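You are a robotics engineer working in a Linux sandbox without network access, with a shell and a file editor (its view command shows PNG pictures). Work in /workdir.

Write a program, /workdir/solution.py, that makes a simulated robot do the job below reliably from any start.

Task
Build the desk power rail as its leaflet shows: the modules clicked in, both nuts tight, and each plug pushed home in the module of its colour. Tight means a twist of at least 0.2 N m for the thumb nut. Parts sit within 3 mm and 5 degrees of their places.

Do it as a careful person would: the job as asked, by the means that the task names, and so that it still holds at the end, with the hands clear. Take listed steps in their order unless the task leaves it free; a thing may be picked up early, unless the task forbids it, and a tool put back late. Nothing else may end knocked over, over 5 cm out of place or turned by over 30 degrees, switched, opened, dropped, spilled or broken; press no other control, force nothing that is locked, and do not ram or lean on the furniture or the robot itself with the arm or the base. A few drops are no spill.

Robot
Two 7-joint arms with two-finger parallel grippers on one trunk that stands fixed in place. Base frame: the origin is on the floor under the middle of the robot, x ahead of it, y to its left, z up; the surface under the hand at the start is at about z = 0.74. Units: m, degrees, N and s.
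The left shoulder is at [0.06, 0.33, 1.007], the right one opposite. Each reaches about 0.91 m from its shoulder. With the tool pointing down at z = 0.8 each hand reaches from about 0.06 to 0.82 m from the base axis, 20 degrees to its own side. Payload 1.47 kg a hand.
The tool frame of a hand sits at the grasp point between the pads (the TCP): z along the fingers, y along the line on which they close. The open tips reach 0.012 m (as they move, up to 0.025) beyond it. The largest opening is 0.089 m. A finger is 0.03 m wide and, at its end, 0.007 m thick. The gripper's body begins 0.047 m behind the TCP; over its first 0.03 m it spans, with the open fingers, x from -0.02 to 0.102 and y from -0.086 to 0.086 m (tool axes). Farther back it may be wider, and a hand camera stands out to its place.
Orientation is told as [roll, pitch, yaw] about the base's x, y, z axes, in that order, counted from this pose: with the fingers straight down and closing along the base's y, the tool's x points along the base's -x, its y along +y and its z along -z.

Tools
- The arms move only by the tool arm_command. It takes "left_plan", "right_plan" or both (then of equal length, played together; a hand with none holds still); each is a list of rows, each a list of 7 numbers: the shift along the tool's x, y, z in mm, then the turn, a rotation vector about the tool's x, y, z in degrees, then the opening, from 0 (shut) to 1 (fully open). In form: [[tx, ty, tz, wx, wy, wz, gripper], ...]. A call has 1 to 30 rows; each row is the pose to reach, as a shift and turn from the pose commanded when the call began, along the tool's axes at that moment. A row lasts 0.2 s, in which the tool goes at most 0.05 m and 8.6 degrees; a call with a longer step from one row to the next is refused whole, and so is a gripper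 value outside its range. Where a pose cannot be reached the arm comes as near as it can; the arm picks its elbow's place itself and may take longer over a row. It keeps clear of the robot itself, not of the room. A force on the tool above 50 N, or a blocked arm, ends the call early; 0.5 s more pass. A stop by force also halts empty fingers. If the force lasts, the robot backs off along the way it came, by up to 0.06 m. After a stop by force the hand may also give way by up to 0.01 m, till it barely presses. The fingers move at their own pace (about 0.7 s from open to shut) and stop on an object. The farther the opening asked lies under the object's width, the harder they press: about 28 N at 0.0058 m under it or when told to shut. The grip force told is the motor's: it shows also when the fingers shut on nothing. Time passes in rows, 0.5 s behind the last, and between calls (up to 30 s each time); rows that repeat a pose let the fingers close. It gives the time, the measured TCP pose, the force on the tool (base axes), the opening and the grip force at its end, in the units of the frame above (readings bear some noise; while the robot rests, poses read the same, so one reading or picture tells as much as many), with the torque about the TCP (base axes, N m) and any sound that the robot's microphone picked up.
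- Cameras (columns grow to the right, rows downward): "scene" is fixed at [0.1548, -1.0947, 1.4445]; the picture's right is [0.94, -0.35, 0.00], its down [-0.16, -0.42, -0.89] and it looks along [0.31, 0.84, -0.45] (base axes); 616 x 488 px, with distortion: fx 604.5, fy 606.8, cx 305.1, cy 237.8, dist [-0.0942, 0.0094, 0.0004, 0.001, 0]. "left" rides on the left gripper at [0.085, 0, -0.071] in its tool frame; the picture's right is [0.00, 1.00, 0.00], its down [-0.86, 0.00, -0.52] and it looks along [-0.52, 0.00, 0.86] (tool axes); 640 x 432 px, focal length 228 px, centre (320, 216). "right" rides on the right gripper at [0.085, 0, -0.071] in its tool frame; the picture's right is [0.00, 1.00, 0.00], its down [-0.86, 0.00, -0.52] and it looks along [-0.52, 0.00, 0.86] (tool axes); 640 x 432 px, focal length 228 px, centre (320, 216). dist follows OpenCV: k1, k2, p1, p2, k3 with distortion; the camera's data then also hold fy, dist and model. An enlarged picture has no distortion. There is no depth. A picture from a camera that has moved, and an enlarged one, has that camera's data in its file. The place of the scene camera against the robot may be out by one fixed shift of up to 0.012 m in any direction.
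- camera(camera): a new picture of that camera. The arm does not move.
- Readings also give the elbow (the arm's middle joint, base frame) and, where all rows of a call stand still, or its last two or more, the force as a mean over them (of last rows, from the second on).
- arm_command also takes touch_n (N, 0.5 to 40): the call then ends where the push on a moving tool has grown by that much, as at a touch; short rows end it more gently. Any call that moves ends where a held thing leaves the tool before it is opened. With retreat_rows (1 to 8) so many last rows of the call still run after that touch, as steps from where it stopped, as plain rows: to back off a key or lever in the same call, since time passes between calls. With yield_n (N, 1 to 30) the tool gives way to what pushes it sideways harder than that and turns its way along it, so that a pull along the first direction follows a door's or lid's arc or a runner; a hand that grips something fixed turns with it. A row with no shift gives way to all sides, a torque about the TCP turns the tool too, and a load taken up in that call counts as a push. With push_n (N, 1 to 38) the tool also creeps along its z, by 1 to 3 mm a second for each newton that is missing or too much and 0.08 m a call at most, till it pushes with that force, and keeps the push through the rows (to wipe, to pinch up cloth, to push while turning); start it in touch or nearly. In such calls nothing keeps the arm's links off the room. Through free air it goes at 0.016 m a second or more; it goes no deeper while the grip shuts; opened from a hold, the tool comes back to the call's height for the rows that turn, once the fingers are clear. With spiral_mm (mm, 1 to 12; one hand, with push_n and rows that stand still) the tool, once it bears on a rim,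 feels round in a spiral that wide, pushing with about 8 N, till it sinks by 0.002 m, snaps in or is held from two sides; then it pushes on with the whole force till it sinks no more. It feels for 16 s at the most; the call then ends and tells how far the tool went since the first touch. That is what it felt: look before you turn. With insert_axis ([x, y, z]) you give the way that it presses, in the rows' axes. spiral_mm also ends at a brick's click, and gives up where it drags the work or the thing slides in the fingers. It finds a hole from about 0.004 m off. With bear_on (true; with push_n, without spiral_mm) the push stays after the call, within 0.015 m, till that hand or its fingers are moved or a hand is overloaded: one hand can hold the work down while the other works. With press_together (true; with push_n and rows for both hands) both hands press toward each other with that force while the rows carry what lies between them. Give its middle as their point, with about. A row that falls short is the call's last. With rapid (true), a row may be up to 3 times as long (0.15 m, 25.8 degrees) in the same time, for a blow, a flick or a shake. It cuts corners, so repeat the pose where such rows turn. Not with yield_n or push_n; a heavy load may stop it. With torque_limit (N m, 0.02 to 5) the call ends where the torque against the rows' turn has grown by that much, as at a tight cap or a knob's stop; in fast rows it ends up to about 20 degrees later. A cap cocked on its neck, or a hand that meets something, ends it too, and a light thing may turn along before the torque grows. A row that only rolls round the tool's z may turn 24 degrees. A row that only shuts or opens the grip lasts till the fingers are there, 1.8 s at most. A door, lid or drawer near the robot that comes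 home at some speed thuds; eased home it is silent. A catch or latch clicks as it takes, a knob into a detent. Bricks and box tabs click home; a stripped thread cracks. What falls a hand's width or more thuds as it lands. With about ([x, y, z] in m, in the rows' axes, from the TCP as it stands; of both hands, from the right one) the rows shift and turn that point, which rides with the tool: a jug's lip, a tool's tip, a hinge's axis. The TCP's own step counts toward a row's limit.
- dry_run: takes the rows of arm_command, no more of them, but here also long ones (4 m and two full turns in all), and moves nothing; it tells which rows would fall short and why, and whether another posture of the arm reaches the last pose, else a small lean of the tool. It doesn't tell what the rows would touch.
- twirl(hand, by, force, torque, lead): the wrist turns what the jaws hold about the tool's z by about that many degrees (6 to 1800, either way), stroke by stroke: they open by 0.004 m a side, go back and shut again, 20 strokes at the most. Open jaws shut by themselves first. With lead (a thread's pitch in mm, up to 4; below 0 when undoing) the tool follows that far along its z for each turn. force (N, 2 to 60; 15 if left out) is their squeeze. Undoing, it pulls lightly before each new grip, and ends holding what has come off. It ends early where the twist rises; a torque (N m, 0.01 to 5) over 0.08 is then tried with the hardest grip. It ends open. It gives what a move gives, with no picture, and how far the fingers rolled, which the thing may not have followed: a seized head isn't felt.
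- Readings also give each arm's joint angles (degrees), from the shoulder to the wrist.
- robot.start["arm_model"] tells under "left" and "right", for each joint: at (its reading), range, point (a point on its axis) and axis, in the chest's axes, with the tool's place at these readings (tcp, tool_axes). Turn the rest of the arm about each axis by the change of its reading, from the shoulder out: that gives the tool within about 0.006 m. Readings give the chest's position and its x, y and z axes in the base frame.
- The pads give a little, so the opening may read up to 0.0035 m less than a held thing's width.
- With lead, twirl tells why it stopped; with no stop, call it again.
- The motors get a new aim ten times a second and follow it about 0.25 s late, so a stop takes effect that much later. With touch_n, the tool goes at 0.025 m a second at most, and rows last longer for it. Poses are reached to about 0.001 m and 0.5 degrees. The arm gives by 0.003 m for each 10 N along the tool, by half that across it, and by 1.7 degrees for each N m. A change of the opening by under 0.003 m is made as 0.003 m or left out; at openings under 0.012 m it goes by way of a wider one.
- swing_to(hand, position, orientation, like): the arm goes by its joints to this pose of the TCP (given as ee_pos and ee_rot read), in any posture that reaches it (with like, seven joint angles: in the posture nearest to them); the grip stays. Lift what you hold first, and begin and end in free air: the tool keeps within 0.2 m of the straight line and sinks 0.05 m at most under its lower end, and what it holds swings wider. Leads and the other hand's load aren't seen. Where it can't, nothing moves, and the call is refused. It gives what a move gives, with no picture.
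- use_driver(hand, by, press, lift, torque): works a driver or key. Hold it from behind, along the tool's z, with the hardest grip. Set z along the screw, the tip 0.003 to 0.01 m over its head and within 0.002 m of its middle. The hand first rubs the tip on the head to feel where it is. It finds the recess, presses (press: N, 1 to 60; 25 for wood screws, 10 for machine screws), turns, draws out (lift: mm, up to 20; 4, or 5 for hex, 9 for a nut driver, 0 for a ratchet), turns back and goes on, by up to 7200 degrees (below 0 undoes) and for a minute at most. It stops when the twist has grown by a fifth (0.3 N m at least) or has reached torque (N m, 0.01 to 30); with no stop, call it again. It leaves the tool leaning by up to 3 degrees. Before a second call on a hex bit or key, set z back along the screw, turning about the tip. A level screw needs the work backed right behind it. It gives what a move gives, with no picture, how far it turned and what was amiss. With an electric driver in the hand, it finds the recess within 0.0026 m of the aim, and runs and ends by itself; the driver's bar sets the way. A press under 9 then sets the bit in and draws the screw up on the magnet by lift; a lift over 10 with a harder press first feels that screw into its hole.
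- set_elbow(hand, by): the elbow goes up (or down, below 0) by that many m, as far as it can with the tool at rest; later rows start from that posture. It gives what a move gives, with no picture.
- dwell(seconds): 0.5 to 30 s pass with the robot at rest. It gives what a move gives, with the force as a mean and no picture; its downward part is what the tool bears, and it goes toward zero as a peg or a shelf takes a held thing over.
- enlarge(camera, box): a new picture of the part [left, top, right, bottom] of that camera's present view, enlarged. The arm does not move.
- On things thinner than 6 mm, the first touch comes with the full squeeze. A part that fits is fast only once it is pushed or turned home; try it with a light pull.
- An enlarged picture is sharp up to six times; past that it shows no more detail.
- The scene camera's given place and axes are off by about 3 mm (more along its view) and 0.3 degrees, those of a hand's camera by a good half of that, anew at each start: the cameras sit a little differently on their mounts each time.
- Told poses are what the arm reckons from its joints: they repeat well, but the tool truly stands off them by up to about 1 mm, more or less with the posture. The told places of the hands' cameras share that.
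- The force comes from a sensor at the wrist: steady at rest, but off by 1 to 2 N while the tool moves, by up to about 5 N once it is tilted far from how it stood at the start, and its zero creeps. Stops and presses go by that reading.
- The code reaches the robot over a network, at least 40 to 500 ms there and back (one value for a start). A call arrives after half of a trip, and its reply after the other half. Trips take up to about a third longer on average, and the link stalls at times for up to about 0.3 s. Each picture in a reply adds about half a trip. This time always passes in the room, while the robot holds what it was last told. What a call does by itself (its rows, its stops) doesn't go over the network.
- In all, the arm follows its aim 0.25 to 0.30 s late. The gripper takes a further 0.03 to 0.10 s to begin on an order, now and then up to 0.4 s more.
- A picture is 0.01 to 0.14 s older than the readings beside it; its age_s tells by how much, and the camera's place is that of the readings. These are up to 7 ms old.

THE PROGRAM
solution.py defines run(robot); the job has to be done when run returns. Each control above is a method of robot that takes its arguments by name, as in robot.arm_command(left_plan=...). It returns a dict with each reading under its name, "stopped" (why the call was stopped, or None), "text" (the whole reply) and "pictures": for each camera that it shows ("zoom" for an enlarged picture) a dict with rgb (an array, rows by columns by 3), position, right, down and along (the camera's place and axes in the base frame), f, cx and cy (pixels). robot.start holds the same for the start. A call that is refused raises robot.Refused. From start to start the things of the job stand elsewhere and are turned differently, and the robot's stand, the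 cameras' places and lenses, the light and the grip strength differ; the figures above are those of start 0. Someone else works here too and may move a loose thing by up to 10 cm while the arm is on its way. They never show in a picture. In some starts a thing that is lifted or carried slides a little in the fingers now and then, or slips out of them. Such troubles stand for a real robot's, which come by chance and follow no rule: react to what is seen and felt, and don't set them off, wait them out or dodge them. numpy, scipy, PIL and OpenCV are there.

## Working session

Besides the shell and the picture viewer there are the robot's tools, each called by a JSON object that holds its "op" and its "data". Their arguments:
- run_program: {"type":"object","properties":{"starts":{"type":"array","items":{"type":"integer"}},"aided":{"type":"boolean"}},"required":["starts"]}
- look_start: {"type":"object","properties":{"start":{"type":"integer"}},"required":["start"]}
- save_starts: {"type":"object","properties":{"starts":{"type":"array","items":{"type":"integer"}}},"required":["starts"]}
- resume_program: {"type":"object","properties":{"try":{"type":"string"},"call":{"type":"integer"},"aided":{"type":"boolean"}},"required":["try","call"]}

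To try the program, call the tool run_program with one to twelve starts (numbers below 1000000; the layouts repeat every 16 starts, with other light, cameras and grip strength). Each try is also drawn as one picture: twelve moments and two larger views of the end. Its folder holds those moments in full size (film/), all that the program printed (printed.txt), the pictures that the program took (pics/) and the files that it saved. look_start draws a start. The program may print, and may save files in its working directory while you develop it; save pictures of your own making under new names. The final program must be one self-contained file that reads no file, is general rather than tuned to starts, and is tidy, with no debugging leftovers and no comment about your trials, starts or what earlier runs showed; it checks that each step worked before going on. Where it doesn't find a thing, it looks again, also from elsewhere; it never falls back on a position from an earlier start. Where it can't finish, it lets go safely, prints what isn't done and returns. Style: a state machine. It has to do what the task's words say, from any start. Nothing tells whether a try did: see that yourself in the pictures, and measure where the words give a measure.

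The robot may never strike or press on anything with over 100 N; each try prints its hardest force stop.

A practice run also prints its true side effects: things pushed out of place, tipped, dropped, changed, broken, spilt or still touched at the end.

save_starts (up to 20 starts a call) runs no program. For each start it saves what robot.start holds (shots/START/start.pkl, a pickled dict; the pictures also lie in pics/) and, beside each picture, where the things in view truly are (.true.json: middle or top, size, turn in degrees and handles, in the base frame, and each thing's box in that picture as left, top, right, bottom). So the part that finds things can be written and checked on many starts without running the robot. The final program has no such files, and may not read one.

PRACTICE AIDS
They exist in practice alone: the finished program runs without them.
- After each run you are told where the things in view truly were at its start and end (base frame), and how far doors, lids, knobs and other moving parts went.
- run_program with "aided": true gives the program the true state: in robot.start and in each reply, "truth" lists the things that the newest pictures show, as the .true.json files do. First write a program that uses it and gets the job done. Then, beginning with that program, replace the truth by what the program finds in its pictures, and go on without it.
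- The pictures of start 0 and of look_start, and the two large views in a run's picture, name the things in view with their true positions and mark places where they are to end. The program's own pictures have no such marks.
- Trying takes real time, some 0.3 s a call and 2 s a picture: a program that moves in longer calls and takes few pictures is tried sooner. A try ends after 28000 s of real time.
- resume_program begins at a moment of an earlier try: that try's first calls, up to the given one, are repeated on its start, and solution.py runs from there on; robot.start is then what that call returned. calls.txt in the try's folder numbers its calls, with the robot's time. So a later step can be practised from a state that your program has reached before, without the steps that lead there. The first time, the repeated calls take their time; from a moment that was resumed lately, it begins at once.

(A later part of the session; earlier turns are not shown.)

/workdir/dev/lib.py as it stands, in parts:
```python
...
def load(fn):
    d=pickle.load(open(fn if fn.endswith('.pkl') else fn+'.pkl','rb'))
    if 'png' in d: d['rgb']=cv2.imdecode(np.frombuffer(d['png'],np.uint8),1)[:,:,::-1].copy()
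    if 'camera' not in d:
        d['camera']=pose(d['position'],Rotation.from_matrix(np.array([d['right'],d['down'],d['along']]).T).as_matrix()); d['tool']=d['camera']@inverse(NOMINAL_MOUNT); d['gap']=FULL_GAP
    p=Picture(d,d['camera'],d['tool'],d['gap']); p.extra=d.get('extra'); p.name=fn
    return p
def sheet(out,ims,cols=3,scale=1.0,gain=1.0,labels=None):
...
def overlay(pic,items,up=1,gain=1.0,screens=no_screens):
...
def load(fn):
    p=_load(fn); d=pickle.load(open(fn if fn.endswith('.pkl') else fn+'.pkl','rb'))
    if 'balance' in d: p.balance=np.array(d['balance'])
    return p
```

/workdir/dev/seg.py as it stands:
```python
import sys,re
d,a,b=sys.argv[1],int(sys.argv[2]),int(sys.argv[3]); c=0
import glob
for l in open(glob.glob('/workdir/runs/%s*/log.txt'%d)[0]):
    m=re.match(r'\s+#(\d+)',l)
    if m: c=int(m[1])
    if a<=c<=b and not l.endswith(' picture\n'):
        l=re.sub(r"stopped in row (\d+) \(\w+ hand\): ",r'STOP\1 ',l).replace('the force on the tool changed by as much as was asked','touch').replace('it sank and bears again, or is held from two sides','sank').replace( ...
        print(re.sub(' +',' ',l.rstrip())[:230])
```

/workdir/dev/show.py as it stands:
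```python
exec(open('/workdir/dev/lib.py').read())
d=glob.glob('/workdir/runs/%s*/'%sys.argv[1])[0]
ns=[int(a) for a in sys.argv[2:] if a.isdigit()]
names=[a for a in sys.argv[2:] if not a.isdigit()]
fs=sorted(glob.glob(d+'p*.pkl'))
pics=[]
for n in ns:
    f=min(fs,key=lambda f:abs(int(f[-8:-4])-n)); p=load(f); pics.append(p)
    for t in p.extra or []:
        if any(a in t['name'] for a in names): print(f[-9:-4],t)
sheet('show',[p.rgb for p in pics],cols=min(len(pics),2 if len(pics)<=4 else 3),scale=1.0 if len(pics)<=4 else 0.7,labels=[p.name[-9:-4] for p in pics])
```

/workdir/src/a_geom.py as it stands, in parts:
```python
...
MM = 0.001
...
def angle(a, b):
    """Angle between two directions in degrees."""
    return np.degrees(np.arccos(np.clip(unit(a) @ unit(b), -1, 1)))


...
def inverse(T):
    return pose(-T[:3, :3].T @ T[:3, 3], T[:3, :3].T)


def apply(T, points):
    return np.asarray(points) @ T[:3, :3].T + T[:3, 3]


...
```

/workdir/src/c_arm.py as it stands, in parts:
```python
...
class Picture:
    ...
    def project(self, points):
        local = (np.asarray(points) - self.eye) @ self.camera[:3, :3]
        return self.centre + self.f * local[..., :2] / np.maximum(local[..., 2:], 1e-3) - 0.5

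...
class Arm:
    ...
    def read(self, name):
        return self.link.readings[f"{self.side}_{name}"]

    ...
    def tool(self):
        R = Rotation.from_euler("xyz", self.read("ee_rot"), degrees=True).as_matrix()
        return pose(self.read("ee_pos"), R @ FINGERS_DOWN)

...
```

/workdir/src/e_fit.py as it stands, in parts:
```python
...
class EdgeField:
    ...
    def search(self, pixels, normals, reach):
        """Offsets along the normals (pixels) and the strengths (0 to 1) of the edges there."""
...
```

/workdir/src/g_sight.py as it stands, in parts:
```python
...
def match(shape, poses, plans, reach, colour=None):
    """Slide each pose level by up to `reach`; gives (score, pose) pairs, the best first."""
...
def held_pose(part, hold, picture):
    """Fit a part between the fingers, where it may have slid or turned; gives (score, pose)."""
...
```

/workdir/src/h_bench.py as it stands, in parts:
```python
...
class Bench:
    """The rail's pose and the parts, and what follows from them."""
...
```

View /workdir/view/show.png

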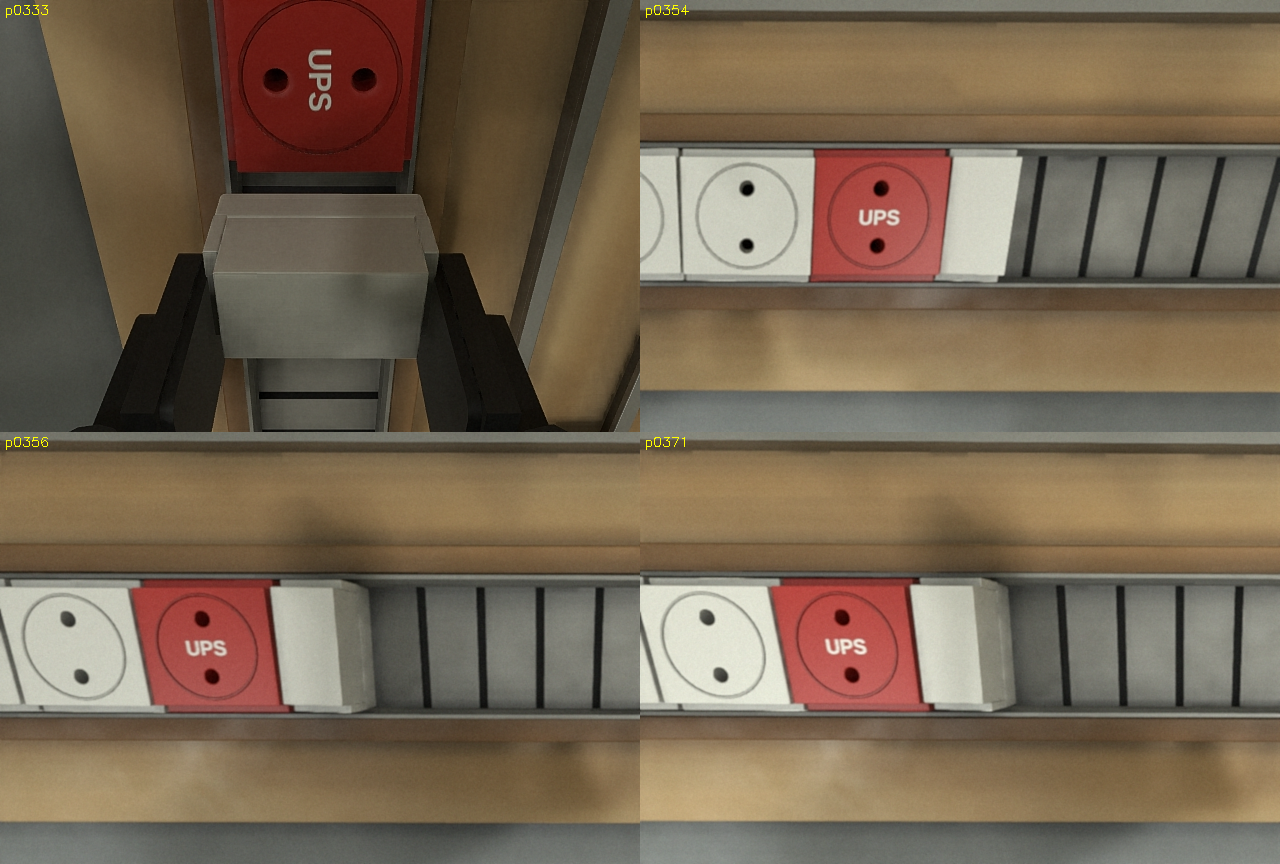

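```bash
cd /workdir && cat > dev/ins.py <<'E'
import sys,glob,re
for d in sorted(glob.glob('/workdir/runs/%s*/'%sys.argv[1])):
    print(d); cur=None
    for l in open(d+'log.txt'):
        m=re.match(r'([A-Z_]+) (.*?)\s+call (\d+)',l)
        if m:
            if cur: print('  ',cur[:330])
            cur=f'{m[2][:12]:12}@{m[3]} ' if m[1]=='INSERT' and (len(sys.argv)<3 or any(a in m[2] for a in sys.argv[2:])) else None; h0=None; p0=None
            continue
        if not cur: continue
        if 'height_over_seat' in l and h0 is None: h0=float(l.split()[-1]); continue
        m=re.match(r'\s+#(\d+) t\d+ \w (\w+) (\{.*?\})? ?\[\s*([-\d.]+)\s+([-\d.]+)\s+([-\d.]+)\s*\].*F \[(.*?)\] gap ([\d.]+)',l)
        if m:
            p=[float(m[i]) for i in (4,5,6)]
            if p0 is None: p0=None
            o=m[3] or ''
            k='S' if 'spiral' in o else 'P'+re.search(r"push_n': ([\d.]+)",o)[1] if 'push_n' in o else 'T' if 'touch' in o else None
            if k and zs is not None: cur+=f"{k}:{p[2]-zs+h0:.1f}{'*' if 'snap' in l else ''} "
        if False: pass
    
E
python3 - <<'E'
import re
s=open('/workdir/dev/ins.py').read()
s=s.replace("        if not cur: continue\n","        mm=re.match(r'\\s+#(\\d+) t\\d+ \\w (\\w+) (\\{.*?\\})? ?\\[\\s*([-\\d.]+)\\s+([-\\d.]+)\\s+([-\\d.]+)\\s*\\]',l)\n        if not cur:\n            if mm: zs=float(mm[6])\n            continue\n")
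open('/workdir/dev/ins.py','w').write(s)
E
python3 dev/ins.py 012 module
```

```text
/workdir/runs/012_start32/
   switch modul@98 T:5.0 P7:4.3 P8:4.3 P15:4.1 P22:-0.2* 
   first white @127 T:5.1 P7:4.2 P8:4.2 P15:3.5 P22:0.6* 
   second white@157 T:7.9 P7:6.8 S:4.0 T:4.8 P7:4.8 S:0.4* T:0.3 P8:0.3 P15:0.2 P22:0.0 
   red socket m@195 T:3.1 P8:-0.1* P15:-0.1 P22:-0.4 
   blank module@243 T:7.9 P7:7.0 S:1.5 T:1.5 P8:1.4 P15:1.4 P22:0.7 P28:-1.1 P33:-1.5 P38:-1.6 P38:-1.6 
   blank module@364 T:6.4 P7:6.0 S:0.1 T:0.3 P8:0.3 P15:0.2 P22:-0.2 P28:-2.0* 
   usb module  @434 T:25.4 P7:10.8 S:0.1* T:0.2 P8:0.2 P15:0.1 P22:-0.8 
   phone module@505 T:7.1 P7:2.8 P8:2.8 P15:0.4* P22:0.4 
   network modu@552 T:7.6 P7:7.4 S:4.9 T:4.7 P7:4.7 S:1.6 T:1.6 P8:1.5 P15:1.3 P22:0.7 P28:0.3 P33:-1.8 P38:-1.9 P38:-1.9 
   network modu@598 T:8.0 P7:7.3 S:1.4 T:1.5 P8:1.3 P15:1.3 P22:0.8 P28:-1.2 P33:-2.3 P38:-2.4 P38:-2.4 
   network modu@855 T:7.0 P7:6.6 S:1.2 T:1.2 P8:1.0 P15:1.0 P22:0.3 P28:-1.3 P33:-2.3 P38:-2.4 P38:-2.4 
   audio module@944 T:5.1* P7:4.4 P8:4.3 P15:2.9 P22:-0.2* 
   video module@991 T:7.5 P7:6.8 S:4.4 T:4.3 P8:4.4 P15:4.3 P22:3.0 P28:-1.1* 
/workdir/runs/012_start33/
   switch modul@53 T:6.5 P7:5.2 S:4.2 T:5.0 P7:5.0 S:4.0 T:3.9 P8:4.0 P15:3.8 P22:0.7* 
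   first white @92 T:7.1 P7:6.0 S:2.9 T:2.8 P8:2.8 P15:2.8* P22:3.3 
   second white@125 T:1.3 P8:1.3 P15:1.3 P22:1.1* 
   red socket m@153 T:5.8 P7:4.5 S:0.3* T:0.3 P8:-0.0 P15:-0.0 P22:-0.1 
   blank module@222 T:7.8 P7:7.3 S:1.0 T:1.0 P8:0.8 P15:0.8 P22:0.7 P28:0.5 P33:-0.7 P38:-2.6 P38:-2.6 
   blank module@255 T:9.6 P7:8.3 S:3.3 T:3.2 P8:1.8 P15:1.8 P22:1.6 P28:1.5 P33:1.3 P38:0.9 P38:0.9 
   usb module  @305 T:8.1 P7:7.3 S:4.4 T:4.3 P8:4.3 P15:4.3 P22:4.0 P28:-0.3* 
   phone module@377 T:9.1 P7:8.0 S:4.6 T:4.1 P8:4.1 P15:3.7 P22:3.6 P28:3.2 P33:-1.1* 
   network modu@412 T:8.8 P7:7.9 S:4.9 T:4.5 P7:4.5 S:4.2 T:4.2 P8:4.2 P15:4.1 P22:3.9 P28:0.4* 
   audio module@471 T:5.8 P7:5.0 S:3.3 T:4.6 P7:4.6 S:3.3 T:3.2 P8:3.3 P15:3.2 P22:-0.2* 
   video module@528 T:25.1 P7:10.9 S:6.8 T:6.0 P7:4.9 S:0.3* T:0.3 P8:0.2 P15:0.2 P22:0.1 
/workdir/runs/012_start34/
   switch modul@53 T:6.1 P7:5.1 S:4.0 T:4.5 P7:4.5 S:2.2 T:0.5 P8:0.5 P15:0.5 P22:0.2 
   first white @92 T:7.9 P7:6.0 S:4.3 T:4.6 P7:4.6 S:4.1 T:5.1 P7:5.1 S:3.6 T:3.1 P8:3.1 P15:1.0* P22:0.7 
   second white@136 T:8.3 P7:7.8 S:2.9 T:0.5* P8:0.5 P15:0.5 P22:0.4 
   red socket m@169 T:9.5 P7:7.5 S:4.3 T:-0.4* P8:-0.4 P15:-0.5 P22:-0.6 
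   blank module@221 T:3.2 P8:3.1 P15:3.1 P22:1.0* 
   usb module  @268 T:5.3 P7:1.0* P8:1.0 P15:1.0 P22:0.9 
   phone module@317 T:5.9 P7:5.5 S:0.8* T:0.7 P8:0.7 P15:0.6 P22:0.5 
   network modu@370 T:8.0 P7:7.1 S:5.1 T:5.3 P7:5.3 S:4.6 T:4.7 P7:4.6 S:0.8* T:0.8 P8:0.8 P15:0.7 P22:0.7 
   audio module@467 T:8.1 P7:7.7 S:4.7 T:0.2* P8:-0.2 P15:-0.2 P22:-0.3 
   video module@518 T:8.1 P7:8.1 S:5.4 T:4.4 P8:4.4 P15:4.4 P22:4.3 P28:-1.3* 
/workdir/runs/012_start37/
   switch modul@70 T:7.5 P7:5.3 S:4.1 T:4.0 P8:4.0 P15:4.0 P22:0.2* 
   first white @134 T:6.4 P7:5.0 S:3.9 T:4.7 P7:4.7 S:3.8 T:3.0 P8:2.9 P15:0.7* P22:0.4 
   second white@242 T:6.2 P7:5.0 S:4.2 T:4.7 P7:4.7 S:4.2 T:4.3 P8:4.3 P15:4.2 P22:0.4* 
   red socket m@300 T:5.8 P7:4.9 S:0.2* T:0.1 P8:-0.1 P15:-0.1 P22:-0.3 
   blank module@334 T:5.2 P7:5.1 S:1.3 T:0.4 P8:0.1 P15:0.1 P22:-0.8 P28:-1.7 P33:-2.0 P38:-2.2 P38:-2.2 
   blank module@455 T:26.7 P7:20.8 S:4.0 T:4.0 P8:4.0 P15:3.4 P22:-0.8* 
   usb module  @517 T:5.3 P7:0.5* P8:0.5 P15:0.4 P22:0.2 
   phone module@564 T:7.9 P7:6.8 S:1.2 T:1.2 P8:1.2 P15:1.2 P22:1.1 P28:-1.4 P33:-2.6 P38:-2.7 P38:-2.7 
   phone module@630 T:8.3 P7:7.4 S:1.6 T:1.6 P8:1.7 P15:1.7 P22:1.6 P28:-0.8 P33:-2.6 P38:-2.7 P38:-2.7 
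   phone module@695 T:6.0 P7:4.4 S:3.8 T:3.7 P8:3.7 P15:3.6 P22:-0.2* 
   network modu@767 T:8.6 P7:7.6 S:0.6* T:0.7 P8:0.6 P15:0.6 P22:0.5 
   audio module@837 T:5.5 P7:1.9 P8:1.9 P15:0.5* P22:0.2 
   video module@883 T:26.9 P7:26.7 S:1.3 T:1.3 P8:1.2 P15:1.2 P22:0.4 P28:-1.1 P33:-2.4 P38:-2.5 P38:-2.5 
   video module@967 T:25.9 P7:16.8 S:1.4 T:1.9 P8:1.8 P15:1.5 P22:0.4 P28:-1.3 P33:-1.5 P38:-1.5 P38:-1.5 
   video module@1051 T:8.4 P7:8.0 S:7.3 T:8.2 P7:8.1 S:1.2 T:1.7 P8:1.6 P15:1.5 P22:0.6 P28:-1.0 P33:-1.5 P38:-1.7 P38:-1.7 
   video module@1203 T:8.1 P7:7.9 S:0.9 T:1.2 P8:1.1 P15:1.1 P22:1.1 P28:0.6 P33:-0.7 P38:-0.9 P38:-0.9 
   video module@1236 T:1.8 P8:1.8 P15:1.6 P22:-0.3 P28:-0.8 P33:-5.2 P38:-5.4 P38:-5.5 
```

```bash
cd /workdir && python3 dev/ins.py 012 block fascia nut charger stick tester; python3 dev/seg.py 012_start33 562 612
```

```text
/workdir/runs/012_start32/
   first end bl@1025 T:-1.7 
   first end bl@1045 T:34.5 P7:34.5 S:15.8 T:-1.5 
   second end b@1076 T:-0.3 
   fascia      @1107 T:0.5 
   first thumb @1155 T:5.7 
   second thumb@1190 T:5.9 
   red charger @1232 T:7.2 P7:4.4 P8:4.3 P15:3.2 P22:-1.4* 
   usb stick   @1261 T:7.8 P7:6.4 P8:6.4 P15:5.2 P22:1.0* 
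   network test@1290 T:6.3 P8:6.2 P15:6.2 P22:6.0 P28:5.8 P33:5.6 P38:1.5 P38:-6.6 
   video stick @1352 T:6.6 P7:6.5 S:3.3 T:2.2 P8:2.2 P15:2.1 P22:1.9 P28:-2.6* 
/workdir/runs/012_start33/
   first end bl@565 T:35.7 P7:24.2 S:0.0 T:-3.9 
   first end bl@591 T:32.3 P7:21.6 S:-3.2 
   first end bl@623 T:0.2 
   second end b@649 T:-0.3 
   fascia      @679 T:0.8 
   first thumb @709 T:5.3 
   second thumb@747 T:13.7 P7:13.6 S:6.3 T:6.2 
   red charger @797 T:10.8 P7:8.8 S:3.2 T:3.3 P8:3.3 P15:2.9 P22:-1.2* 
   usb stick   @833 T:9.7 P7:7.3 S:5.3 T:5.4 P8:5.4 P15:4.9 P22:-0.1* 
   network test@869 T:5.3 P8:4.3 P15:1.8 P22:-0.5* 
   video stick @925 T:7.1 P7:7.0 S:4.2 T:4.0 P8:4.0 P15:3.9 P22:1.9 P28:-2.6* 
/workdir/runs/012_start34/
   first end bl@555 T:0.7 
   first end bl@575 T:20.6 P7:20.6 S:0.2 T:0.4 
   second end b@605 T:0.6 
   fascia      @636 T:5.1 P7:-0.3 
   first thumb @704 T:12.4 P7:6.2 
   second thumb@742 T:5.6 
   red charger @787 T:15.6 P7:15.6 S:5.9 T:6.0 P8:6.0 P15:5.8 P22:5.1 P28:2.9 P33:-1.7* 
   usb stick   @822 T:6.9 P7:6.6 S:4.1 T:4.5 P8:4.5 P15:4.4 P22:2.4 P28:1.5 P33:-6.0* 
   network test@899 T:5.0 P8:4.6 P15:4.5 P22:0.2 P28:-2.3* 
   video stick @929 T:6.1 P8:4.8 P15:4.2 P22:2.3 P28:2.1 P33:-2.7* 
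/workdir/runs/012_start37/
   first end bl@1304 T:36.2 P7:36.2 S:0.3 T:0.3 
   second end b@1334 T:33.5 P7:33.5 S:17.6 T:-1.5 
   second end b@1360 T:33.6 P7:33.6 S:-1.8 T:-1.6 
   second end b@1386 T:19.5 P7:19.4 S:-0.7 
   second end b@1450 T:34.8 P7:34.8 S:-1.4 T:-1.4 
   second end b@1475 T:34.9 P7:35.0 S:-3.0 T:-1.6 
   fascia      @1511 T:6.6 P7:3.0 S:-0.2* T:-0.1 
   first thumb @1563 T:7.1 
   second thumb@1600 T:6.6 
   red charger @1645 T:14.1 P7:9.2 S:2.8 T:1.5 P8:1.5 P15:1.5 P22:1.4 P28:-2.9* 
   usb stick   @1679 T:3.6 P8:2.7 P15:2.2 P22:-2.0* 
   network test@1707 T:4.2 P8:3.2 P15:2.6 P22:1.8 P28:-2.5* 
   video stick @1736 T:7.0 P7:6.9 S:3.7 T:3.4 P8:3.4 P15:3.3 P22:1.6 P28:1.1 P33:-6.3* 
 held_pose 0.68 shift(tool) [-0.1 -0. 0.4] r[-0. 0.2 0. ]
 sight_rail 0.37 off [ 0.3 -0.1 0.2] r[ 0. -0. -0.1]
 #563 t1370 r arm3 [529.3 99.1 847.7] [0.1,4.9,90.2] F [0.0,0.1,-0.4] gap 44.9
 held_pose 0.70 shift(tool) [-0. -0. 0.1] r[-0. -0.1 0. ]
 sight_rail 0.42 off [0.4 0.2 0.2] r[ 0. -0. -0.]
 #565 t1372 r arm2 [529.5 99. 844.4] [0.1,4.9,90.2] F [0.0,0.2,-0.3] gap 44.9
INSERT first end block call 565 t1372 real 2288
 height_over_seat 42.0
 #566 t1374 r arm10 {T: 5} [530. 99.4 838.1] [0.1,4.9,90.2] F [0.2,-0.1,0.1] gap 44.9 ['STOP5 touch']
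 height_over_seat 35.7
 #567 t1376 r arm5 {P: 7} [530.4 99.1 826.6] [-0.1,4.9,90.2] F [2.8,0.0,0.2] gap 44.9
 height_over_seat 24.2
 #568 t1377 r arm1 [530.4 99.1 826.5] [0.0,4.9,90.2] F [1.7,0.0,0.3] gap 44.9
 #569 t1396 r arm5 {P: 10,S: 2.5} [530.7 98. 802.4] [0.1,5.2,89.1] F [1.6,5.6,4.6] gap 44.9 ['the right went: [0.0,-0.0007,0.0]']
 #570 t1398 r arm5 [532. 97.8 798.5] [-0.1,4.7,89.8] F [-11.9,-2.6,37.1] gap 44.9
 height_over_seat -3.9
 #571 t1399 r arm1 {T: 5} [532.1 97.8 798.5] [-0.1,4.6,89.8] F [-7.6,0.0,32.0] gap 44.9
 height_over_seat -3.9
 height_over_seat -3.9
 #572 t1401 r arm4 [532.1 97.8 798.6] [-0.1,4.7,89.8] F [-0.3,5.4,10.5] gap 44.9
 #573 t1403 r arm1 [532. 97.8 798.5] [-0.1,4.7,89.8] F [-0.1,0.0,0.0] gap 52.4
 #574 t1405 r arm6 [532.8 92.8 836.5] [0.1,5.7,89.8] F [-0.2,-0.3,-0.1] gap 52.4
 #575 t1407 r arm3 [532.7 97.7 843.8] [0.2,5.1,89.8] F [0.2,-0.1,0.2] gap 52.4
VERIFY first end block call 575 t1407 real 2391
 #576 t1412 r arm20 [ 360. -420.5 998.6] [0.0,-0.1,179.9] F [0.2,0.1,-0.2] gap 52.4
 #577 t1415 l arm13 [466. 175.6 882.1] [-0.4,15.0,179.9] F [0.2,-1.1,-0.2] gap 88.7
 #579 t1419 l arm9 [466.1 15.9 882. ] [-0.1,15.3,179.6] F [-0.3,-1.3,0.0] gap 88.7
 sight_rail 0.56 off [ 0.8 -0.1 -0. ] r[ 0. -0. -0.1]
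 offset_from_seat [-0.1 -0.2 3.9] r[-0.2 -1.7 0. ]
PLAN first end block call 580 t1419 real 2402
 move first end block left final w45 lean 2>0 goal [529.6 96.2 762.3] r[ -0. -0. -89.9]
PICK first end block call 580 t1419 real 2403
 #581 t1425 l arm16 [529.8 97. 849. ] [-0.1,-1.8,-90.0] F [-0.1,-1.2,-0.1] gap 58.8
 fit pick 0.34 moved [ 0.7 -0.1 0. ] 0.4 deg
 #583 t1427 l arm4 [530.3 96.4 828.9] [-0.2,-1.7,-90.5] F [-0.3,-1.3,-0.3] gap 58.8
 #584 t1429 l arm6 {T: 5} [530.1 96.4 804. ] [-0.2,-1.7,-90.5] F [-0.2,-0.9,-0.3] gap 58.8
 #585 t1431 l arm1 [530.5 96.9 804.7] [0.0,-1.8,-90.5] F [2.2,-2.3,1.7] gap 45.2
 #586 t1433 l arm5 [530.1 97. 825.8] [-0.1,-1.7,-90.5] F [-0.3,-1.2,-0.6] gap 45.2
ALIGN first end block call 586 t1433 real 2418
 #587 t1436 l arm7 [529.6 94.6 857.9] [0.2,0.2,-90.0] F [0.2,-1.0,-0.8] gap 45.2
 held_pose 0.59 shift(tool) [-5.2 0. 8.1] r[ 0. 0.5 -0.1]
 sight_rail 0.69 off [ 0.9 -0.8 0. ] r[ 0. -0. -0.1]
 #589 t1438 l arm2 [529.9 99.3 854. ] [0.2,-0.7,-90.1] F [-0.4,-1.2,-0.5] gap 45.2
 held_pose 0.64 shift(tool) [-0. 0. -0.1] r[ 0. 0. -0.]
 sight_rail 0.72 off [ 0.9 -1.2 0.2] r[ 0. -0. -0.1]
 #591 t1440 l arm2 [530.4 99.5 849.6] [0.2,-0.7,-90.1] F [-0.3,-1.1,-0.6] gap 45.2
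INSERT first end block call 591 t1440 real 2426
 height_over_seat 41.5
 #592 t1441 l arm9 {T: 5} [530.2 98.2 840.4] [0.2,-0.7,-90.1] F [-0.5,-1.1,-0.4] gap 45.2 ['STOP4 touch']
 height_over_seat 32.3
 #593 t1443 l arm5 {P: 7} [530.2 97.5 829.7] [0.3,-1.0,-90.1] F [0.0,-3.6,0.2] gap 45.2
 height_over_seat 21.6
 #594 t1444 l arm1 [530.2 97.4 829.4] [0.2,-0.7,-90.0] F [-0.3,-1.9,-0.8] gap 45.2
 #595 t1464 l arm5 {P: 10,S: 2.5} [528.5 98.8 804.9] [1.7,-2.4,-91.2] F [8.3,-8.8,5.7] gap 45.2 ['the left went: [-0.0025,0.0016,0.0004]']
 #596 t1465 l arm5 [528.8 98.7 798.7] [1.9,-2.1,-90.8] F [0.6,-1.5,-0.1] gap 45.2 ['stops so far: 1,the hardest at 55 N','STOP5 the force on the tool passed its limit at 55 N (the readings are from after the stop)']
 !!SETBACK INSERT first end block STOP5 the force on the tool passed its limit at 55 N (the readings are from after the stop); the commanded pose is now the measured one
RECOVER first end block call 596 t1465 real 2511
 #597 t1468 l arm5 [529.4 99. 828.6] [1.9,-2.2,-90.8] F [-0.2,-1.2,-0.4] gap 45.2 ['stops so far: 1,the hardest at 55 N']
 held_pose 0.47 shift(tool) [ 0.8 0. -6.3] r[ 0. -0.9 -0. ]
SET_DOWN first end block call 598 t1468 real 2519
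 #599 t1474 l arm22 [384.3 118.4 802.6] [0.0,0.2,-90.2] F [-0.4,-1.3,-0.5] gap 45.2 ['stops so far: 1,the hardest at 55 N']
 held_pose 0.47 shift(tool) [-0. 0. -0.] r[0. 0.1 0. ]
 #601 t1477 l arm7 {T: 3} [384.7 118.2 776.9] [0.1,0.1,-90.2] F [-0.5,-0.9,0.4] gap 45.2 ['stops so far: 1,the hardest at 55 N','STOP7 touch']
 #602 t1478 l arm1 [383.9 118.9 776.7] [0.1,0.1,-90.2] F [-0.1,-1.1,-0.3] gap 56.4 ['stops so far: 1,the hardest at 55 N']
 #603 t1480 l arm6 [384.3 118. 822.3] [0.1,0.1,-90.1] F [0.1,-1.2,0.1] gap 56.4 ['stops so far: 1,the hardest at 55 N']
CHOOSE first end block call 603 t1480 real 2535
LOCATE first end block call 603 t1480 real 2535
 #604 t1485 l arm16 [ 358.5 419.3 1000.9] [0.1,0.1,180.0] F [-0.1,-1.2,0.0] gap 56.4 ['stops so far: 1,the hardest at 55 N']
 #605 t1489 r arm17 [320.8 34.7 859. ] [0.1,15.1,-179.8] F [0.4,0.0,-0.2] gap 52.4 ['stops so far: 1,the hardest at 55 N']
 #606 t1491 r arm1 [320.9 34.5 859.2] [0.1,15.1,-179.9] F [0.3,-0.1,-0.2] gap 88.7 ['stops so far: 1,the hardest at 55 N']
 #608 t1494 r arm9 [322.4 194.2 859.2] [0.1,15.1,-179.9] F [0.5,-0.1,-0.3] gap 88.7 ['stops so far: 1,the hardest at 55 N']
 examine first end block 0.35 [385. 117.8 750.7] tilt 180
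 located [385. 117.8 750.7] tilt 0 head 90 True
PLAN first end block call 609 t1494 real 2548
 move first end block left final w45 lean 0>0 goal [529.6 96.2 762.3] r[ -0. -0. -89.9]
PICK first end block call 609 t1494 real 2549
 #610 t1502 r arm21 [ 359. -420.7 998.9] [0.0,0.0,179.7] F [-0.4,-0.1,-0.3] gap 88.7 ['stops so far: 1,the hardest at 55 N']
 #611 t1506 l arm16 [384.7 118.3 822.1] [-0.1,0.3,-90.4] F [0.0,-1.2,0.2] gap 56.4 ['stops so far: 1,the hardest at 55 N']
 #612 t1508 l arm1 [384.8 118.6 822.1] [-0.1,0.2,-90.5] F [0.0,-1.3,0.1] gap 59.5 ['stops so far: 1,the hardest at 55 N']
```

```bash
cd /workdir && export OMP_NUM_THREADS=1; python3 dev/show.py 012_start33 564 578 580 582 588 590 "end block"; grep -h "went since" runs/012_*/log.txt | wc -l; for s in 32 33 34 37; do awk '/^INSERT/{n=$2" "$3" "$4} /went since/{ if (n !~ /module/) {match($0,/\[[-0-9., ]*\].\]$/); print FILENAME, n, $1, $3, $0}}' runs/012_start$s/log.txt | sed -E "s/runs.012_//; s/.log.txt//; s/ +#[0-9]+ t[0-9]+ . arm5 \{.*\} / /; s/F \[.*first touch://" | cut -c1-170; done
```

```text
p0564 {'name': 'end block', 'centre': [0.751, -0.197, 0.769], 'size': [0.034, 0.045, 0.022], 'yaw': -22.0, 'tilt': 0, 'foot_top_z': [0.758, 0.78]}
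p0564 {'name': 'end block', 'centre': [0.529, 0.097, 0.819], 'size': [0.034, 0.045, 0.022], 'yaw': -90.0, 'tilt': 0, 'foot_top_z': [0.808, 0.831]}
p0578 {'name': 'end block', 'centre': [0.751, -0.197, 0.769], 'size': [0.034, 0.045, 0.022], 'yaw': -22.0, 'tilt': 0, 'foot_top_z': [0.758, 0.78]}
p0578 {'name': 'end block', 'centre': [0.532, 0.096, 0.774], 'size': [0.034, 0.045, 0.022], 'yaw': -90.0, 'tilt': 0, 'foot_top_z': [0.763, 0.785]}
p0580 {'name': 'end block', 'centre': [0.751, -0.197, 0.769], 'size': [0.034, 0.045, 0.022], 'yaw': -22.0, 'tilt': 0, 'foot_top_z': [0.758, 0.78]}
p0580 {'name': 'end block', 'centre': [0.532, 0.096, 0.774], 'size': [0.034, 0.045, 0.022], 'yaw': -90.0, 'tilt': 0, 'foot_top_z': [0.763, 0.785]}
p0582 {'name': 'end block', 'centre': [0.751, -0.197, 0.769], 'size': [0.034, 0.045, 0.022], 'yaw': -22.0, 'tilt': 0, 'foot_top_z': [0.758, 0.78]}
p0582 {'name': 'end block', 'centre': [0.532, 0.096, 0.774], 'size': [0.034, 0.045, 0.022], 'yaw': -90.0, 'tilt': 0, 'foot_top_z': [0.763, 0.785]}
p0588 {'name': 'end block', 'centre': [0.751, -0.197, 0.769], 'size': [0.034, 0.045, 0.022], 'yaw': -22.0, 'tilt': 0, 'foot_top_z': [0.758, 0.78]}
p0588 {'name': 'end block', 'centre': [0.53, 0.095, 0.827], 'size': [0.034, 0.045, 0.022], 'yaw': -90.0, 'tilt': 2, 'foot_top_z': [0.816, 0.839]}
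p0590 {'name': 'end block', 'centre': [0.751, -0.197, 0.769], 'size': [0.034, 0.045, 0.022], 'yaw': -22.0, 'tilt': 0, 'foot_top_z': [0.758, 0.78]}
p0590 {'name': 'end block', 'centre': [0.53, 0.099, 0.824], 'size': [0.034, 0.045, 0.022], 'yaw': -90.0, 'tilt': 1, 'foot_top_z': [0.812, 0.835]}
74
start32 second white socket #161 l [528.4 111.1 804.6] [-1.5, 1.3, 89.5]  [-0.0023, 0.001, -0.0027]', 'stopped in row 5 (left hand): it sank and bears again, or is held f
start32 second white socket #166 l [529.8 110.  801. ] [0.6, 0.7, 90.8]  [0.0006, -0.0001, -0.0042]', 'heard: snap', 'stopped in row 5 (left hand): it sank and bears agai
start32 first end block #1049 l [531.9 249.5 822.7] [0.2, 5.2, 90.2]  [-0.0009, 0.0031, -0.0188]', 'stopped in row 5 (left hand): it sank and bears again, or is held from
start32 video stick call #1356 l [532.2 -78.  831.4] [-0.1, 1.4, 89.7]  [-0.0002, 0.0034, -0.0034]']
start33 first white socket #96 l [530.8   4.8 809.1] [1.4, -0.6, 89.1]  [0.001, 0.0003, -0.0033]']
start33 first end block #569 r [530.7  98.  802.4] [0.1, 5.2, 89.1]  [0.0, -0.0007, 0.0]']
start33 first end block #595 l [528.5  98.8 804.9] [1.7, -2.4, -91.2]  [-0.0025, 0.0016, 0.0004]']
start33 second thumb nut #751 r [ 530.  -264.8  825.9] [-0.5, 0.1, -60.0]  [-0.002, 0.0024, -0.0071]', 'stops so far: 1, the hardest at 55 N', 'stopped in row 5 (right ha
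start33 red charger call #801 l [531.3 -89.4 829.1] [-0.8, 2.9, -90.2]  [0.0018, -0.001, -0.0057]', 'stops so far: 1, the hardest at 55 N', 'stopped in row 5 (left hand):
start33 usb stick call #837 l [ 528.3 -142.2  828.8] [1.1, -2.2, -89.8]  [-0.0017, 0.0021, -0.002]', 'stops so far: 1, the hardest at 55 N', 'stopped in row 5 (left hand)
start33 video stick call #929 l [ 531.1 -225.1  831. ] [0.2, 15.8, 90.6]  [0.0, 0.0024, -0.003]', 'stops so far: 1, the hardest at 55 N']
start34 first white socket #96 l [529.1 106.9 804.9] [-1.1, 1.9, 89.4]  [-0.0015, 0.0012, -0.0019]', 'stopped in row 5 (left hand): it sank and bears again, or is held fr
start34 first white socket #101 l [528.4 107.1 804.7] [-1.8, 1.5, 88.9]  [-0.0017, 0.0015, -0.0004]', 'stopped in row 5 (left hand): it sank and bears again, or is held f
start34 first white socket #106 l [528.6 106.5 804.2] [-1.5, 1.0, 90.8]  [-0.0011, 0.0003, -0.0015]', 'stopped in row 5 (left hand): it sank and bears again, or is held f
start34 second white socket #140 l [529.8  58.5 803.3] [-0.2, 0.2, 89.9]  [-0.0007, -0.0007, -0.005]']
start34 first end block #579 l [532.1 198.1 803.4] [0.1, -2.0, -90.2]  [-0.0006, 0.0015, -0.0201]', 'stopped in row 5 (left hand): it sank and bears again, or is held fro
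start34 red charger call #791 l [531.7  20.5 830.6] [0.1, 5.5, 89.9]  [-0.0004, 0.0034, -0.0096]', 'stopped in row 5 (left hand): it sank and bears again, or is held from
start34 usb stick call #826 l [529.5 -40.6 827.6] [2.4, -5.6, -90.4]  [-0.0024, 0.0017, -0.0024]', 'stopped in row 5 (left hand): it sank and bears again, or is held from
start37 first white socket #138 l [527.3 204.6 804.3] [-2.5, 1.1, 89.2]  [-0.0025, 0.0005, -0.0014]', 'stopped in row 5 (left hand): it sank and bears again, or is held f
start37 first white socket #143 l [528.5 205.1 804.2] [-1.0, 1.4, 91.3]  [-0.0008, 0.0009, -0.0009]']
start37 second white socket #246 l [527.2 158.7 804.8] [-2.2, 0.7, 89.7]  [-0.002, 0.0004, -0.0008]', 'stopped in row 5 (left hand): it sank and bears again, or is held f
start37 second white socket #251 l [528.3 159.7 804.8] [-0.5, 1.3, 89.2]  [-0.0005, 0.0012, -0.0007]', 'stopped in row 5 (left hand): it sank and bears again, or is held 
start37 first end block #1308 l [532.4 296.4 801. ] [0.0, 0.3, 89.5]  [0.0013, -0.0002, -0.036]', 'stopped in row 5 (left hand): it sank and bears again, or is held from 
start37 second end block #1338 r [532.1 -67.2 823.3] [0.3, 12.2, -89.9]  [0.0011, -0.0001, -0.0159]', 'stopped in row 5 (right hand): it sank and bears again, or is held 
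start37 second end block #1364 r [531.7 -64.4 806.3] [0.6, 4.8, -89.9]  [0.0013, -0.0013, -0.0358]', 'stopped in row 5 (right hand): it sank and bears again, or is held f
start37 second end block #1390 r [531.  -63.3 803.7] [0.6, 4.0, -89.4]  [0.0, 0.0009, -0.0004]']
start37 second end block #1454 r [530.9 -64.2 803.1] [-0.1, 2.0, 90.2]  [0.0, 0.0015, -0.0361]', 'stops so far: 1, the hardest at 50 N', 'stopped in row 5 (right hand): i
start37 second end block #1479 r [531.1 -68.4 803.6] [-0.2, 3.3, 90.2]  [0.0004, 0.0051, -0.0379]', 'stops so far: 1, the hardest at 50 N', 'stopped in row 5 (right hand)
start37 fascia call 1511 #1515 l [531.3 113.  803. ] [0.4, -0.7, 89.7]  [-0.0002, -0.0014, -0.0034]', 'heard: snap', 'stops so far: 1, the hardest at 50 N', 'stopped in r
start37 red charger call #1649 l [531.7 110.9 828.8] [-0.4, 2.1, -89.9]  [0.0013, 0.0002, -0.0062]', 'stops so far: 1, the hardest at 50 N']
start37 video stick call #1740 l [532.8 -29.3 835.3] [0.0, 1.6, 89.3]  [0.0006, 0.0046, -0.003]', 'stops so far: 1, the hardest at 50 N']
```

View /workdir/view/show.png

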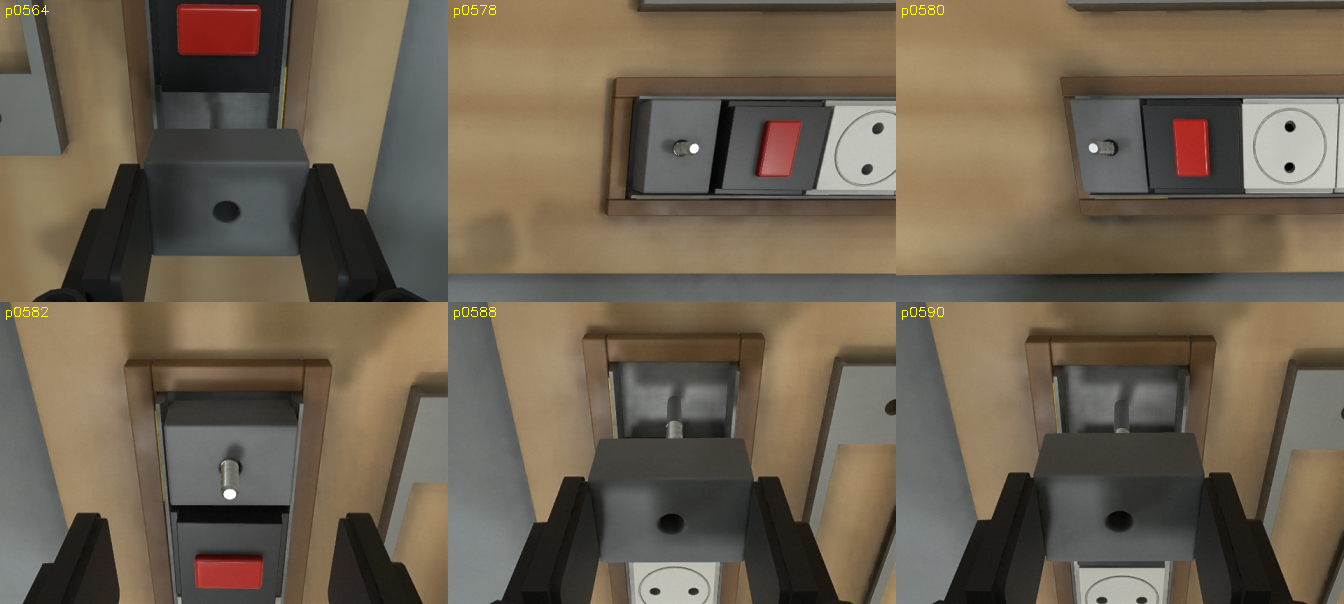

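```bash
cd /workdir && export OMP_NUM_THREADS=1 OPENBLAS_NUM_THREADS=1; cat >> dev/lib.py <<'E'
def snap(f):
    s=pickle.load(open(f,'rb')); b=Bench(); b.rail=s['rail']
    for p,d in zip(b.parts,s['parts']): vars(p).update(d)
    return s,b
def pics_after(d,call,upto):
    return [f for f in sorted(glob.glob(d+'p*.pkl')) if call<int(f[-8:-4])<=upto]
def states(d):
    out=[]
    for l in open(d+'log.txt'):
        import re
        m=re.match(r'([A-Z_]+) (.*?)\s+call (\d+)',l)
        if m: out.append((m[1],m[2],int(m[3])))
    return [(a,b,c,(out[i+1][2] if i+1<len(out) else 99999)) for i,(a,b,c) in enumerate(out)]
def true_near(p,part,place):
    key=part.name.replace('first ','').replace('second ','')
    c=[t for t in p.extra or [] if key in t['name']]
    return min(c,key=lambda t:np.linalg.norm(t['centre']-place)) if c else None
E
cat > dev/t20.py <<'E'
exec(open('/workdir/dev/lib.py').read())
np.set_printoptions(precision=1)
import collections
E=collections.defaultdict(list)
for d in sorted(glob.glob('/workdir/runs/%s*/'%sys.argv[1])):
    for st,name,c0,c1 in states(d):
        if st!='ALIGN' or (len(sys.argv)>2 and not any(a in name for a in sys.argv[2:])): continue
        s,b=snap(d+'s%04d_ALIGN.pkl'%c0); part=b.parts[s['move'][0]]; hold=s['move'][2]
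        for k,f in enumerate(pics_after(d,c0,c1)):
            p=load(f); T0=p.tool@inverse(hold); sc,T=held_pose(part,hold,p); hold=inverse(T)@p.tool
            m=apply(T,part.shape.middle); t=true_near(p,part,m)
            if t is None: continue
            R=p.tool[:3,:3]; e=(m-t['centre'])@R/MM; e0=(apply(T0,part.shape.middle)-t['centre'])@R/MM
            key=part.kind if part.kind!='plug' else part.name
            E[key+str(k)].append(np.append(e,e0))
            if np.abs(e).max()>1.8 or np.abs(e0).max()>2.5: print(d[-8:-1],f[-9:-4],name,'%.2f'%sc,'err',e,'prior',e0,'tilt %.1f/%d'%(angle(T[:3,2],Z),t['tilt']))
for k,v in sorted(E.items()): v=np.array(v); print(k,len(v),'median',np.median(v,0),'sd',v.std(0))
E
python3 dev/t20.py 012
```

```text
start32 p0363 blank module 0.49 err [-2.  -0.4  1.5] prior [-2.  -0.3  1.8] tilt 0.1/4
start32 p1022 first end block 0.64 err [-2.5 -0.4  2.6] prior [-0.1 -0.3  0.3] tilt 1.6/0
start32 p1024 first end block 0.76 err [-2.4  0.1  2.2] prior [-2.4  0.2  2.3] tilt 0.2/2
start32 p1042 first end block 0.67 err [-3.8  0.1  4.2] prior [ 1.9  0.2 -2.1] tilt 5.1/3
start32 p1044 first end block 0.72 err [-4.   0.2  3.9] prior [-3.9  0.2  3.9] tilt 0.5/2
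start32 p1231 red charger 0.80 err [-2.1 -0.4  2.5] prior [-2.2 -0.3  2.5] tilt 0.3/2
start33 p0089 first white socket module 0.69 err [-0.9 -0.2  1.2] prior [-0.9 -0.2 -5.3] tilt 1.1/2
start33 p0150 red socket module 0.67 err [-0.5 -0.5  1.6] prior [ 0.5 -0.5 -3. ] tilt 2.4/3
start33 p0252 blank module 0.48 err [-0.3  1.   0.5] prior [-6.3  1.  -9.4] tilt 7.8/8
start33 p0588 first end block 0.59 err [-4.1 -0.2  3.9] prior [ 0.9 -0.2 -4.2] tilt 0.7/2
start33 p0590 first end block 0.64 err [-3.8  0.2  4.6] prior [-3.8  0.2  4.7] tilt 0.2/1
start34 p0572 first end block 0.65 err [0.  0.8 0.1] prior [ 1.   0.8 -3.1] tilt 1.3/1
start34 p0786 red charger 0.78 err [-2.2 -0.9  1.3] prior [-2.5 -1.   1.4] tilt 0.1/5
start37 p0297 red socket module 0.64 err [-0.2  0.2  1.4] prior [-0.2  0.2 -2.7] tilt 0.9/1
start37 p0454 blank module 0.81 err [-1.9 -0.4  1. ] prior [-1.8 -0.4  0.9] tilt 0.5/0
start37 p0880 video module 0.76 err [-2.4  0.1  0.3] prior [-2.4  0.1  0.1] tilt 0.5/0
start37 p0964 video module 0.66 err [-1.8 -0.1  0.9] prior [-3.3 -0.2 -0.8] tilt 6.6/7
start37 p0966 video module 0.76 err [-2.2  0.4  0.8] prior [-2.2  0.4  0.8] tilt 0.3/1
start37 p1048 video module 0.63 err [-2.1 -0.2 -0.1] prior [-2.6 -0.2 -1.4] tilt 4.6/4
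start37 p1050 video module 0.74 err [-2.3  0.5  0.4] prior [-2.3  0.6  0.3] tilt 0.4/0
start37 p1202 video module 0.78 err [-2.2 -0.  -0.1] prior [-2.2 -0.  -0.1] tilt 0.2/0
start37 p1233 video module 0.63 err [-2.3  0.6  0.9] prior [-4.9  0.6 -5.7] tilt 8.9/9
start37 p1235 video module 0.78 err [-2.4  0.1  0.6] prior [-2.5  0.1  0.6] tilt 0.3/1
start37 p1331 second end block 0.61 err [-2.1  0.2  2.9] prior [1.7 0.2 0.5] tilt 3.0/0
start37 p1333 second end block 0.78 err [-1.9 -0.1  2.1] prior [-2.  -0.1  2.2] tilt 0.2/3
start37 p1357 second end block 0.58 err [-2.4 -0.2  2.1] prior [ 2.2 -0.2 -4.9] tilt 5.1/3
start37 p1359 second end block 0.61 err [-2.5  0.2  2.2] prior [-2.5  0.2  2.2] tilt 0.1/2
start37 p1383 second end block 0.65 err [-0.  -0.6 -0. ] prior [ 3.  -0.5 -4.1] tilt 4.1/3
start37 p1447 second end block 0.61 err [-3.1  0.6  1.5] prior [-2.1  0.4 -2. ] tilt 2.2/2
start37 p1449 second end block 0.59 err [-2.4  0.2  0.8] prior [-2.4  0.1  0.9] tilt 0.1/0
start37 p1472 second end block 0.59 err [-5.5  0.3  3.4] prior [-0.2  0.4 -1.8] tilt 3.7/2
start37 p1474 second end block 0.69 err [-5.2  0.1  2.7] prior [-5.2  0.2  2.7] tilt 0.2/2
start37 p1642 red charger 0.64 err [-2.9 -1.   2. ] prior [-1.9 -1.   0.7] tilt 1.9/0
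start37 p1644 red charger 0.69 err [-2.8 -0.5  1.7] prior [-2.9 -0.4  1.8] tilt 0.4/2
block0 16 median [-0.9  0.   1.   0.4  0.  -0.5] sd [1.8 0.4 1.4 1.3 0.4 1.9]
block1 16 median [-0.7  0.1  0.9 -0.7  0.1  0.9] sd [1.7 0.4 1.4 1.7 0.4 1.4]
fascia0 4 median [0.1 0.2 0.4 0.1 0.2 0.5] sd [0.8 0.6 0.4 0.8 0.6 0.6]
fascia1 4 median [-0.   0.4  0.2 -0.   0.4  0.2] sd [0.8 0.4 0.4 0.8 0.4 0.4]
module0 51 median [-0.6 -0.   0.8 -0.4 -0.   0.4] sd [0.8 0.5 0.4 1.4 0.5 1.9]
module1 51 median [-0.7  0.1  0.9 -0.6  0.1  0.7] sd [0.8 0.5 0.4 0.8 0.5 0.6]
nut0 8 median [-0.2 -0.1  0.2 -0.4 -0.1  0.4] sd [0.4 0.5 0.8 0.7 0.5 0.5]
nut1 8 median [-0.1 -0.   0.3 -0.1 -0.   0.3] sd [0.3 0.6 0.5 0.3 0.6 0.5]
red charger0 4 median [-1.7 -0.8  1.3 -0.6 -0.7  0.6] sd [0.6 0.6 0.6 0.7 0.6 0.2]
red charger1 4 median [-2.2 -0.4  1.7 -2.4 -0.4  1.6] sd [0.4 0.5 0.4 0.5 0.5 0.5]
```

```bash
cd /workdir && export OMP_NUM_THREADS=1 OPENBLAS_NUM_THREADS=1; cat > dev/t21.py <<'E'
exec(open('/workdir/dev/lib.py').read())
np.set_printoptions(precision=1)
ims=[];labs=[]
for a in sys.argv[1:]:
    run,n=a.split(':'); d=glob.glob('/workdir/runs/%s*/'%run)[0]; n=int(n)
    c0=max(c for st,_,c,_ in states(d) if st=='ALIGN' and c<n)
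    s,b=snap(d+'s%04d_ALIGN.pkl'%c0); part=b.parts[s['move'][0]]; hold=s['move'][2]
    p=load(d+'p%04d.pkl'%n); T0=p.tool@inverse(hold); sc,T=held_pose(part,hold,p)
    scr=lambda _:[(p.fingers,p.tool,-0.3*MM)]
    c=p.project(apply(T0,part.shape.middle)); r=int(p.f*part.shape.radius*1.15/np.linalg.norm(apply(T0,part.shape.middle)-p.eye)); up=220/r
    def crop(im): 
        M=np.array([[1,0,220-c[0]*up],[0,1,220-c[1]*up]]); return cv2.warpAffine(im,M,(440,440))
    g=min(3,170/np.percentile(p.rgb,70))
    ims+=[crop(overlay(p,[],up,g)),crop(overlay(p,[(part.shape,T0)],up,g,scr)),crop(overlay(p,[(part.shape,T)],up,g,scr))]; labs+=[a,'prior','fit %.2f'%sc]
sheet('show',ims,3,labels=labs)
E
python3 dev/t21.py 012_start32:1022 012_start37:1642 012_start37:880
```

```text
(no output)
```

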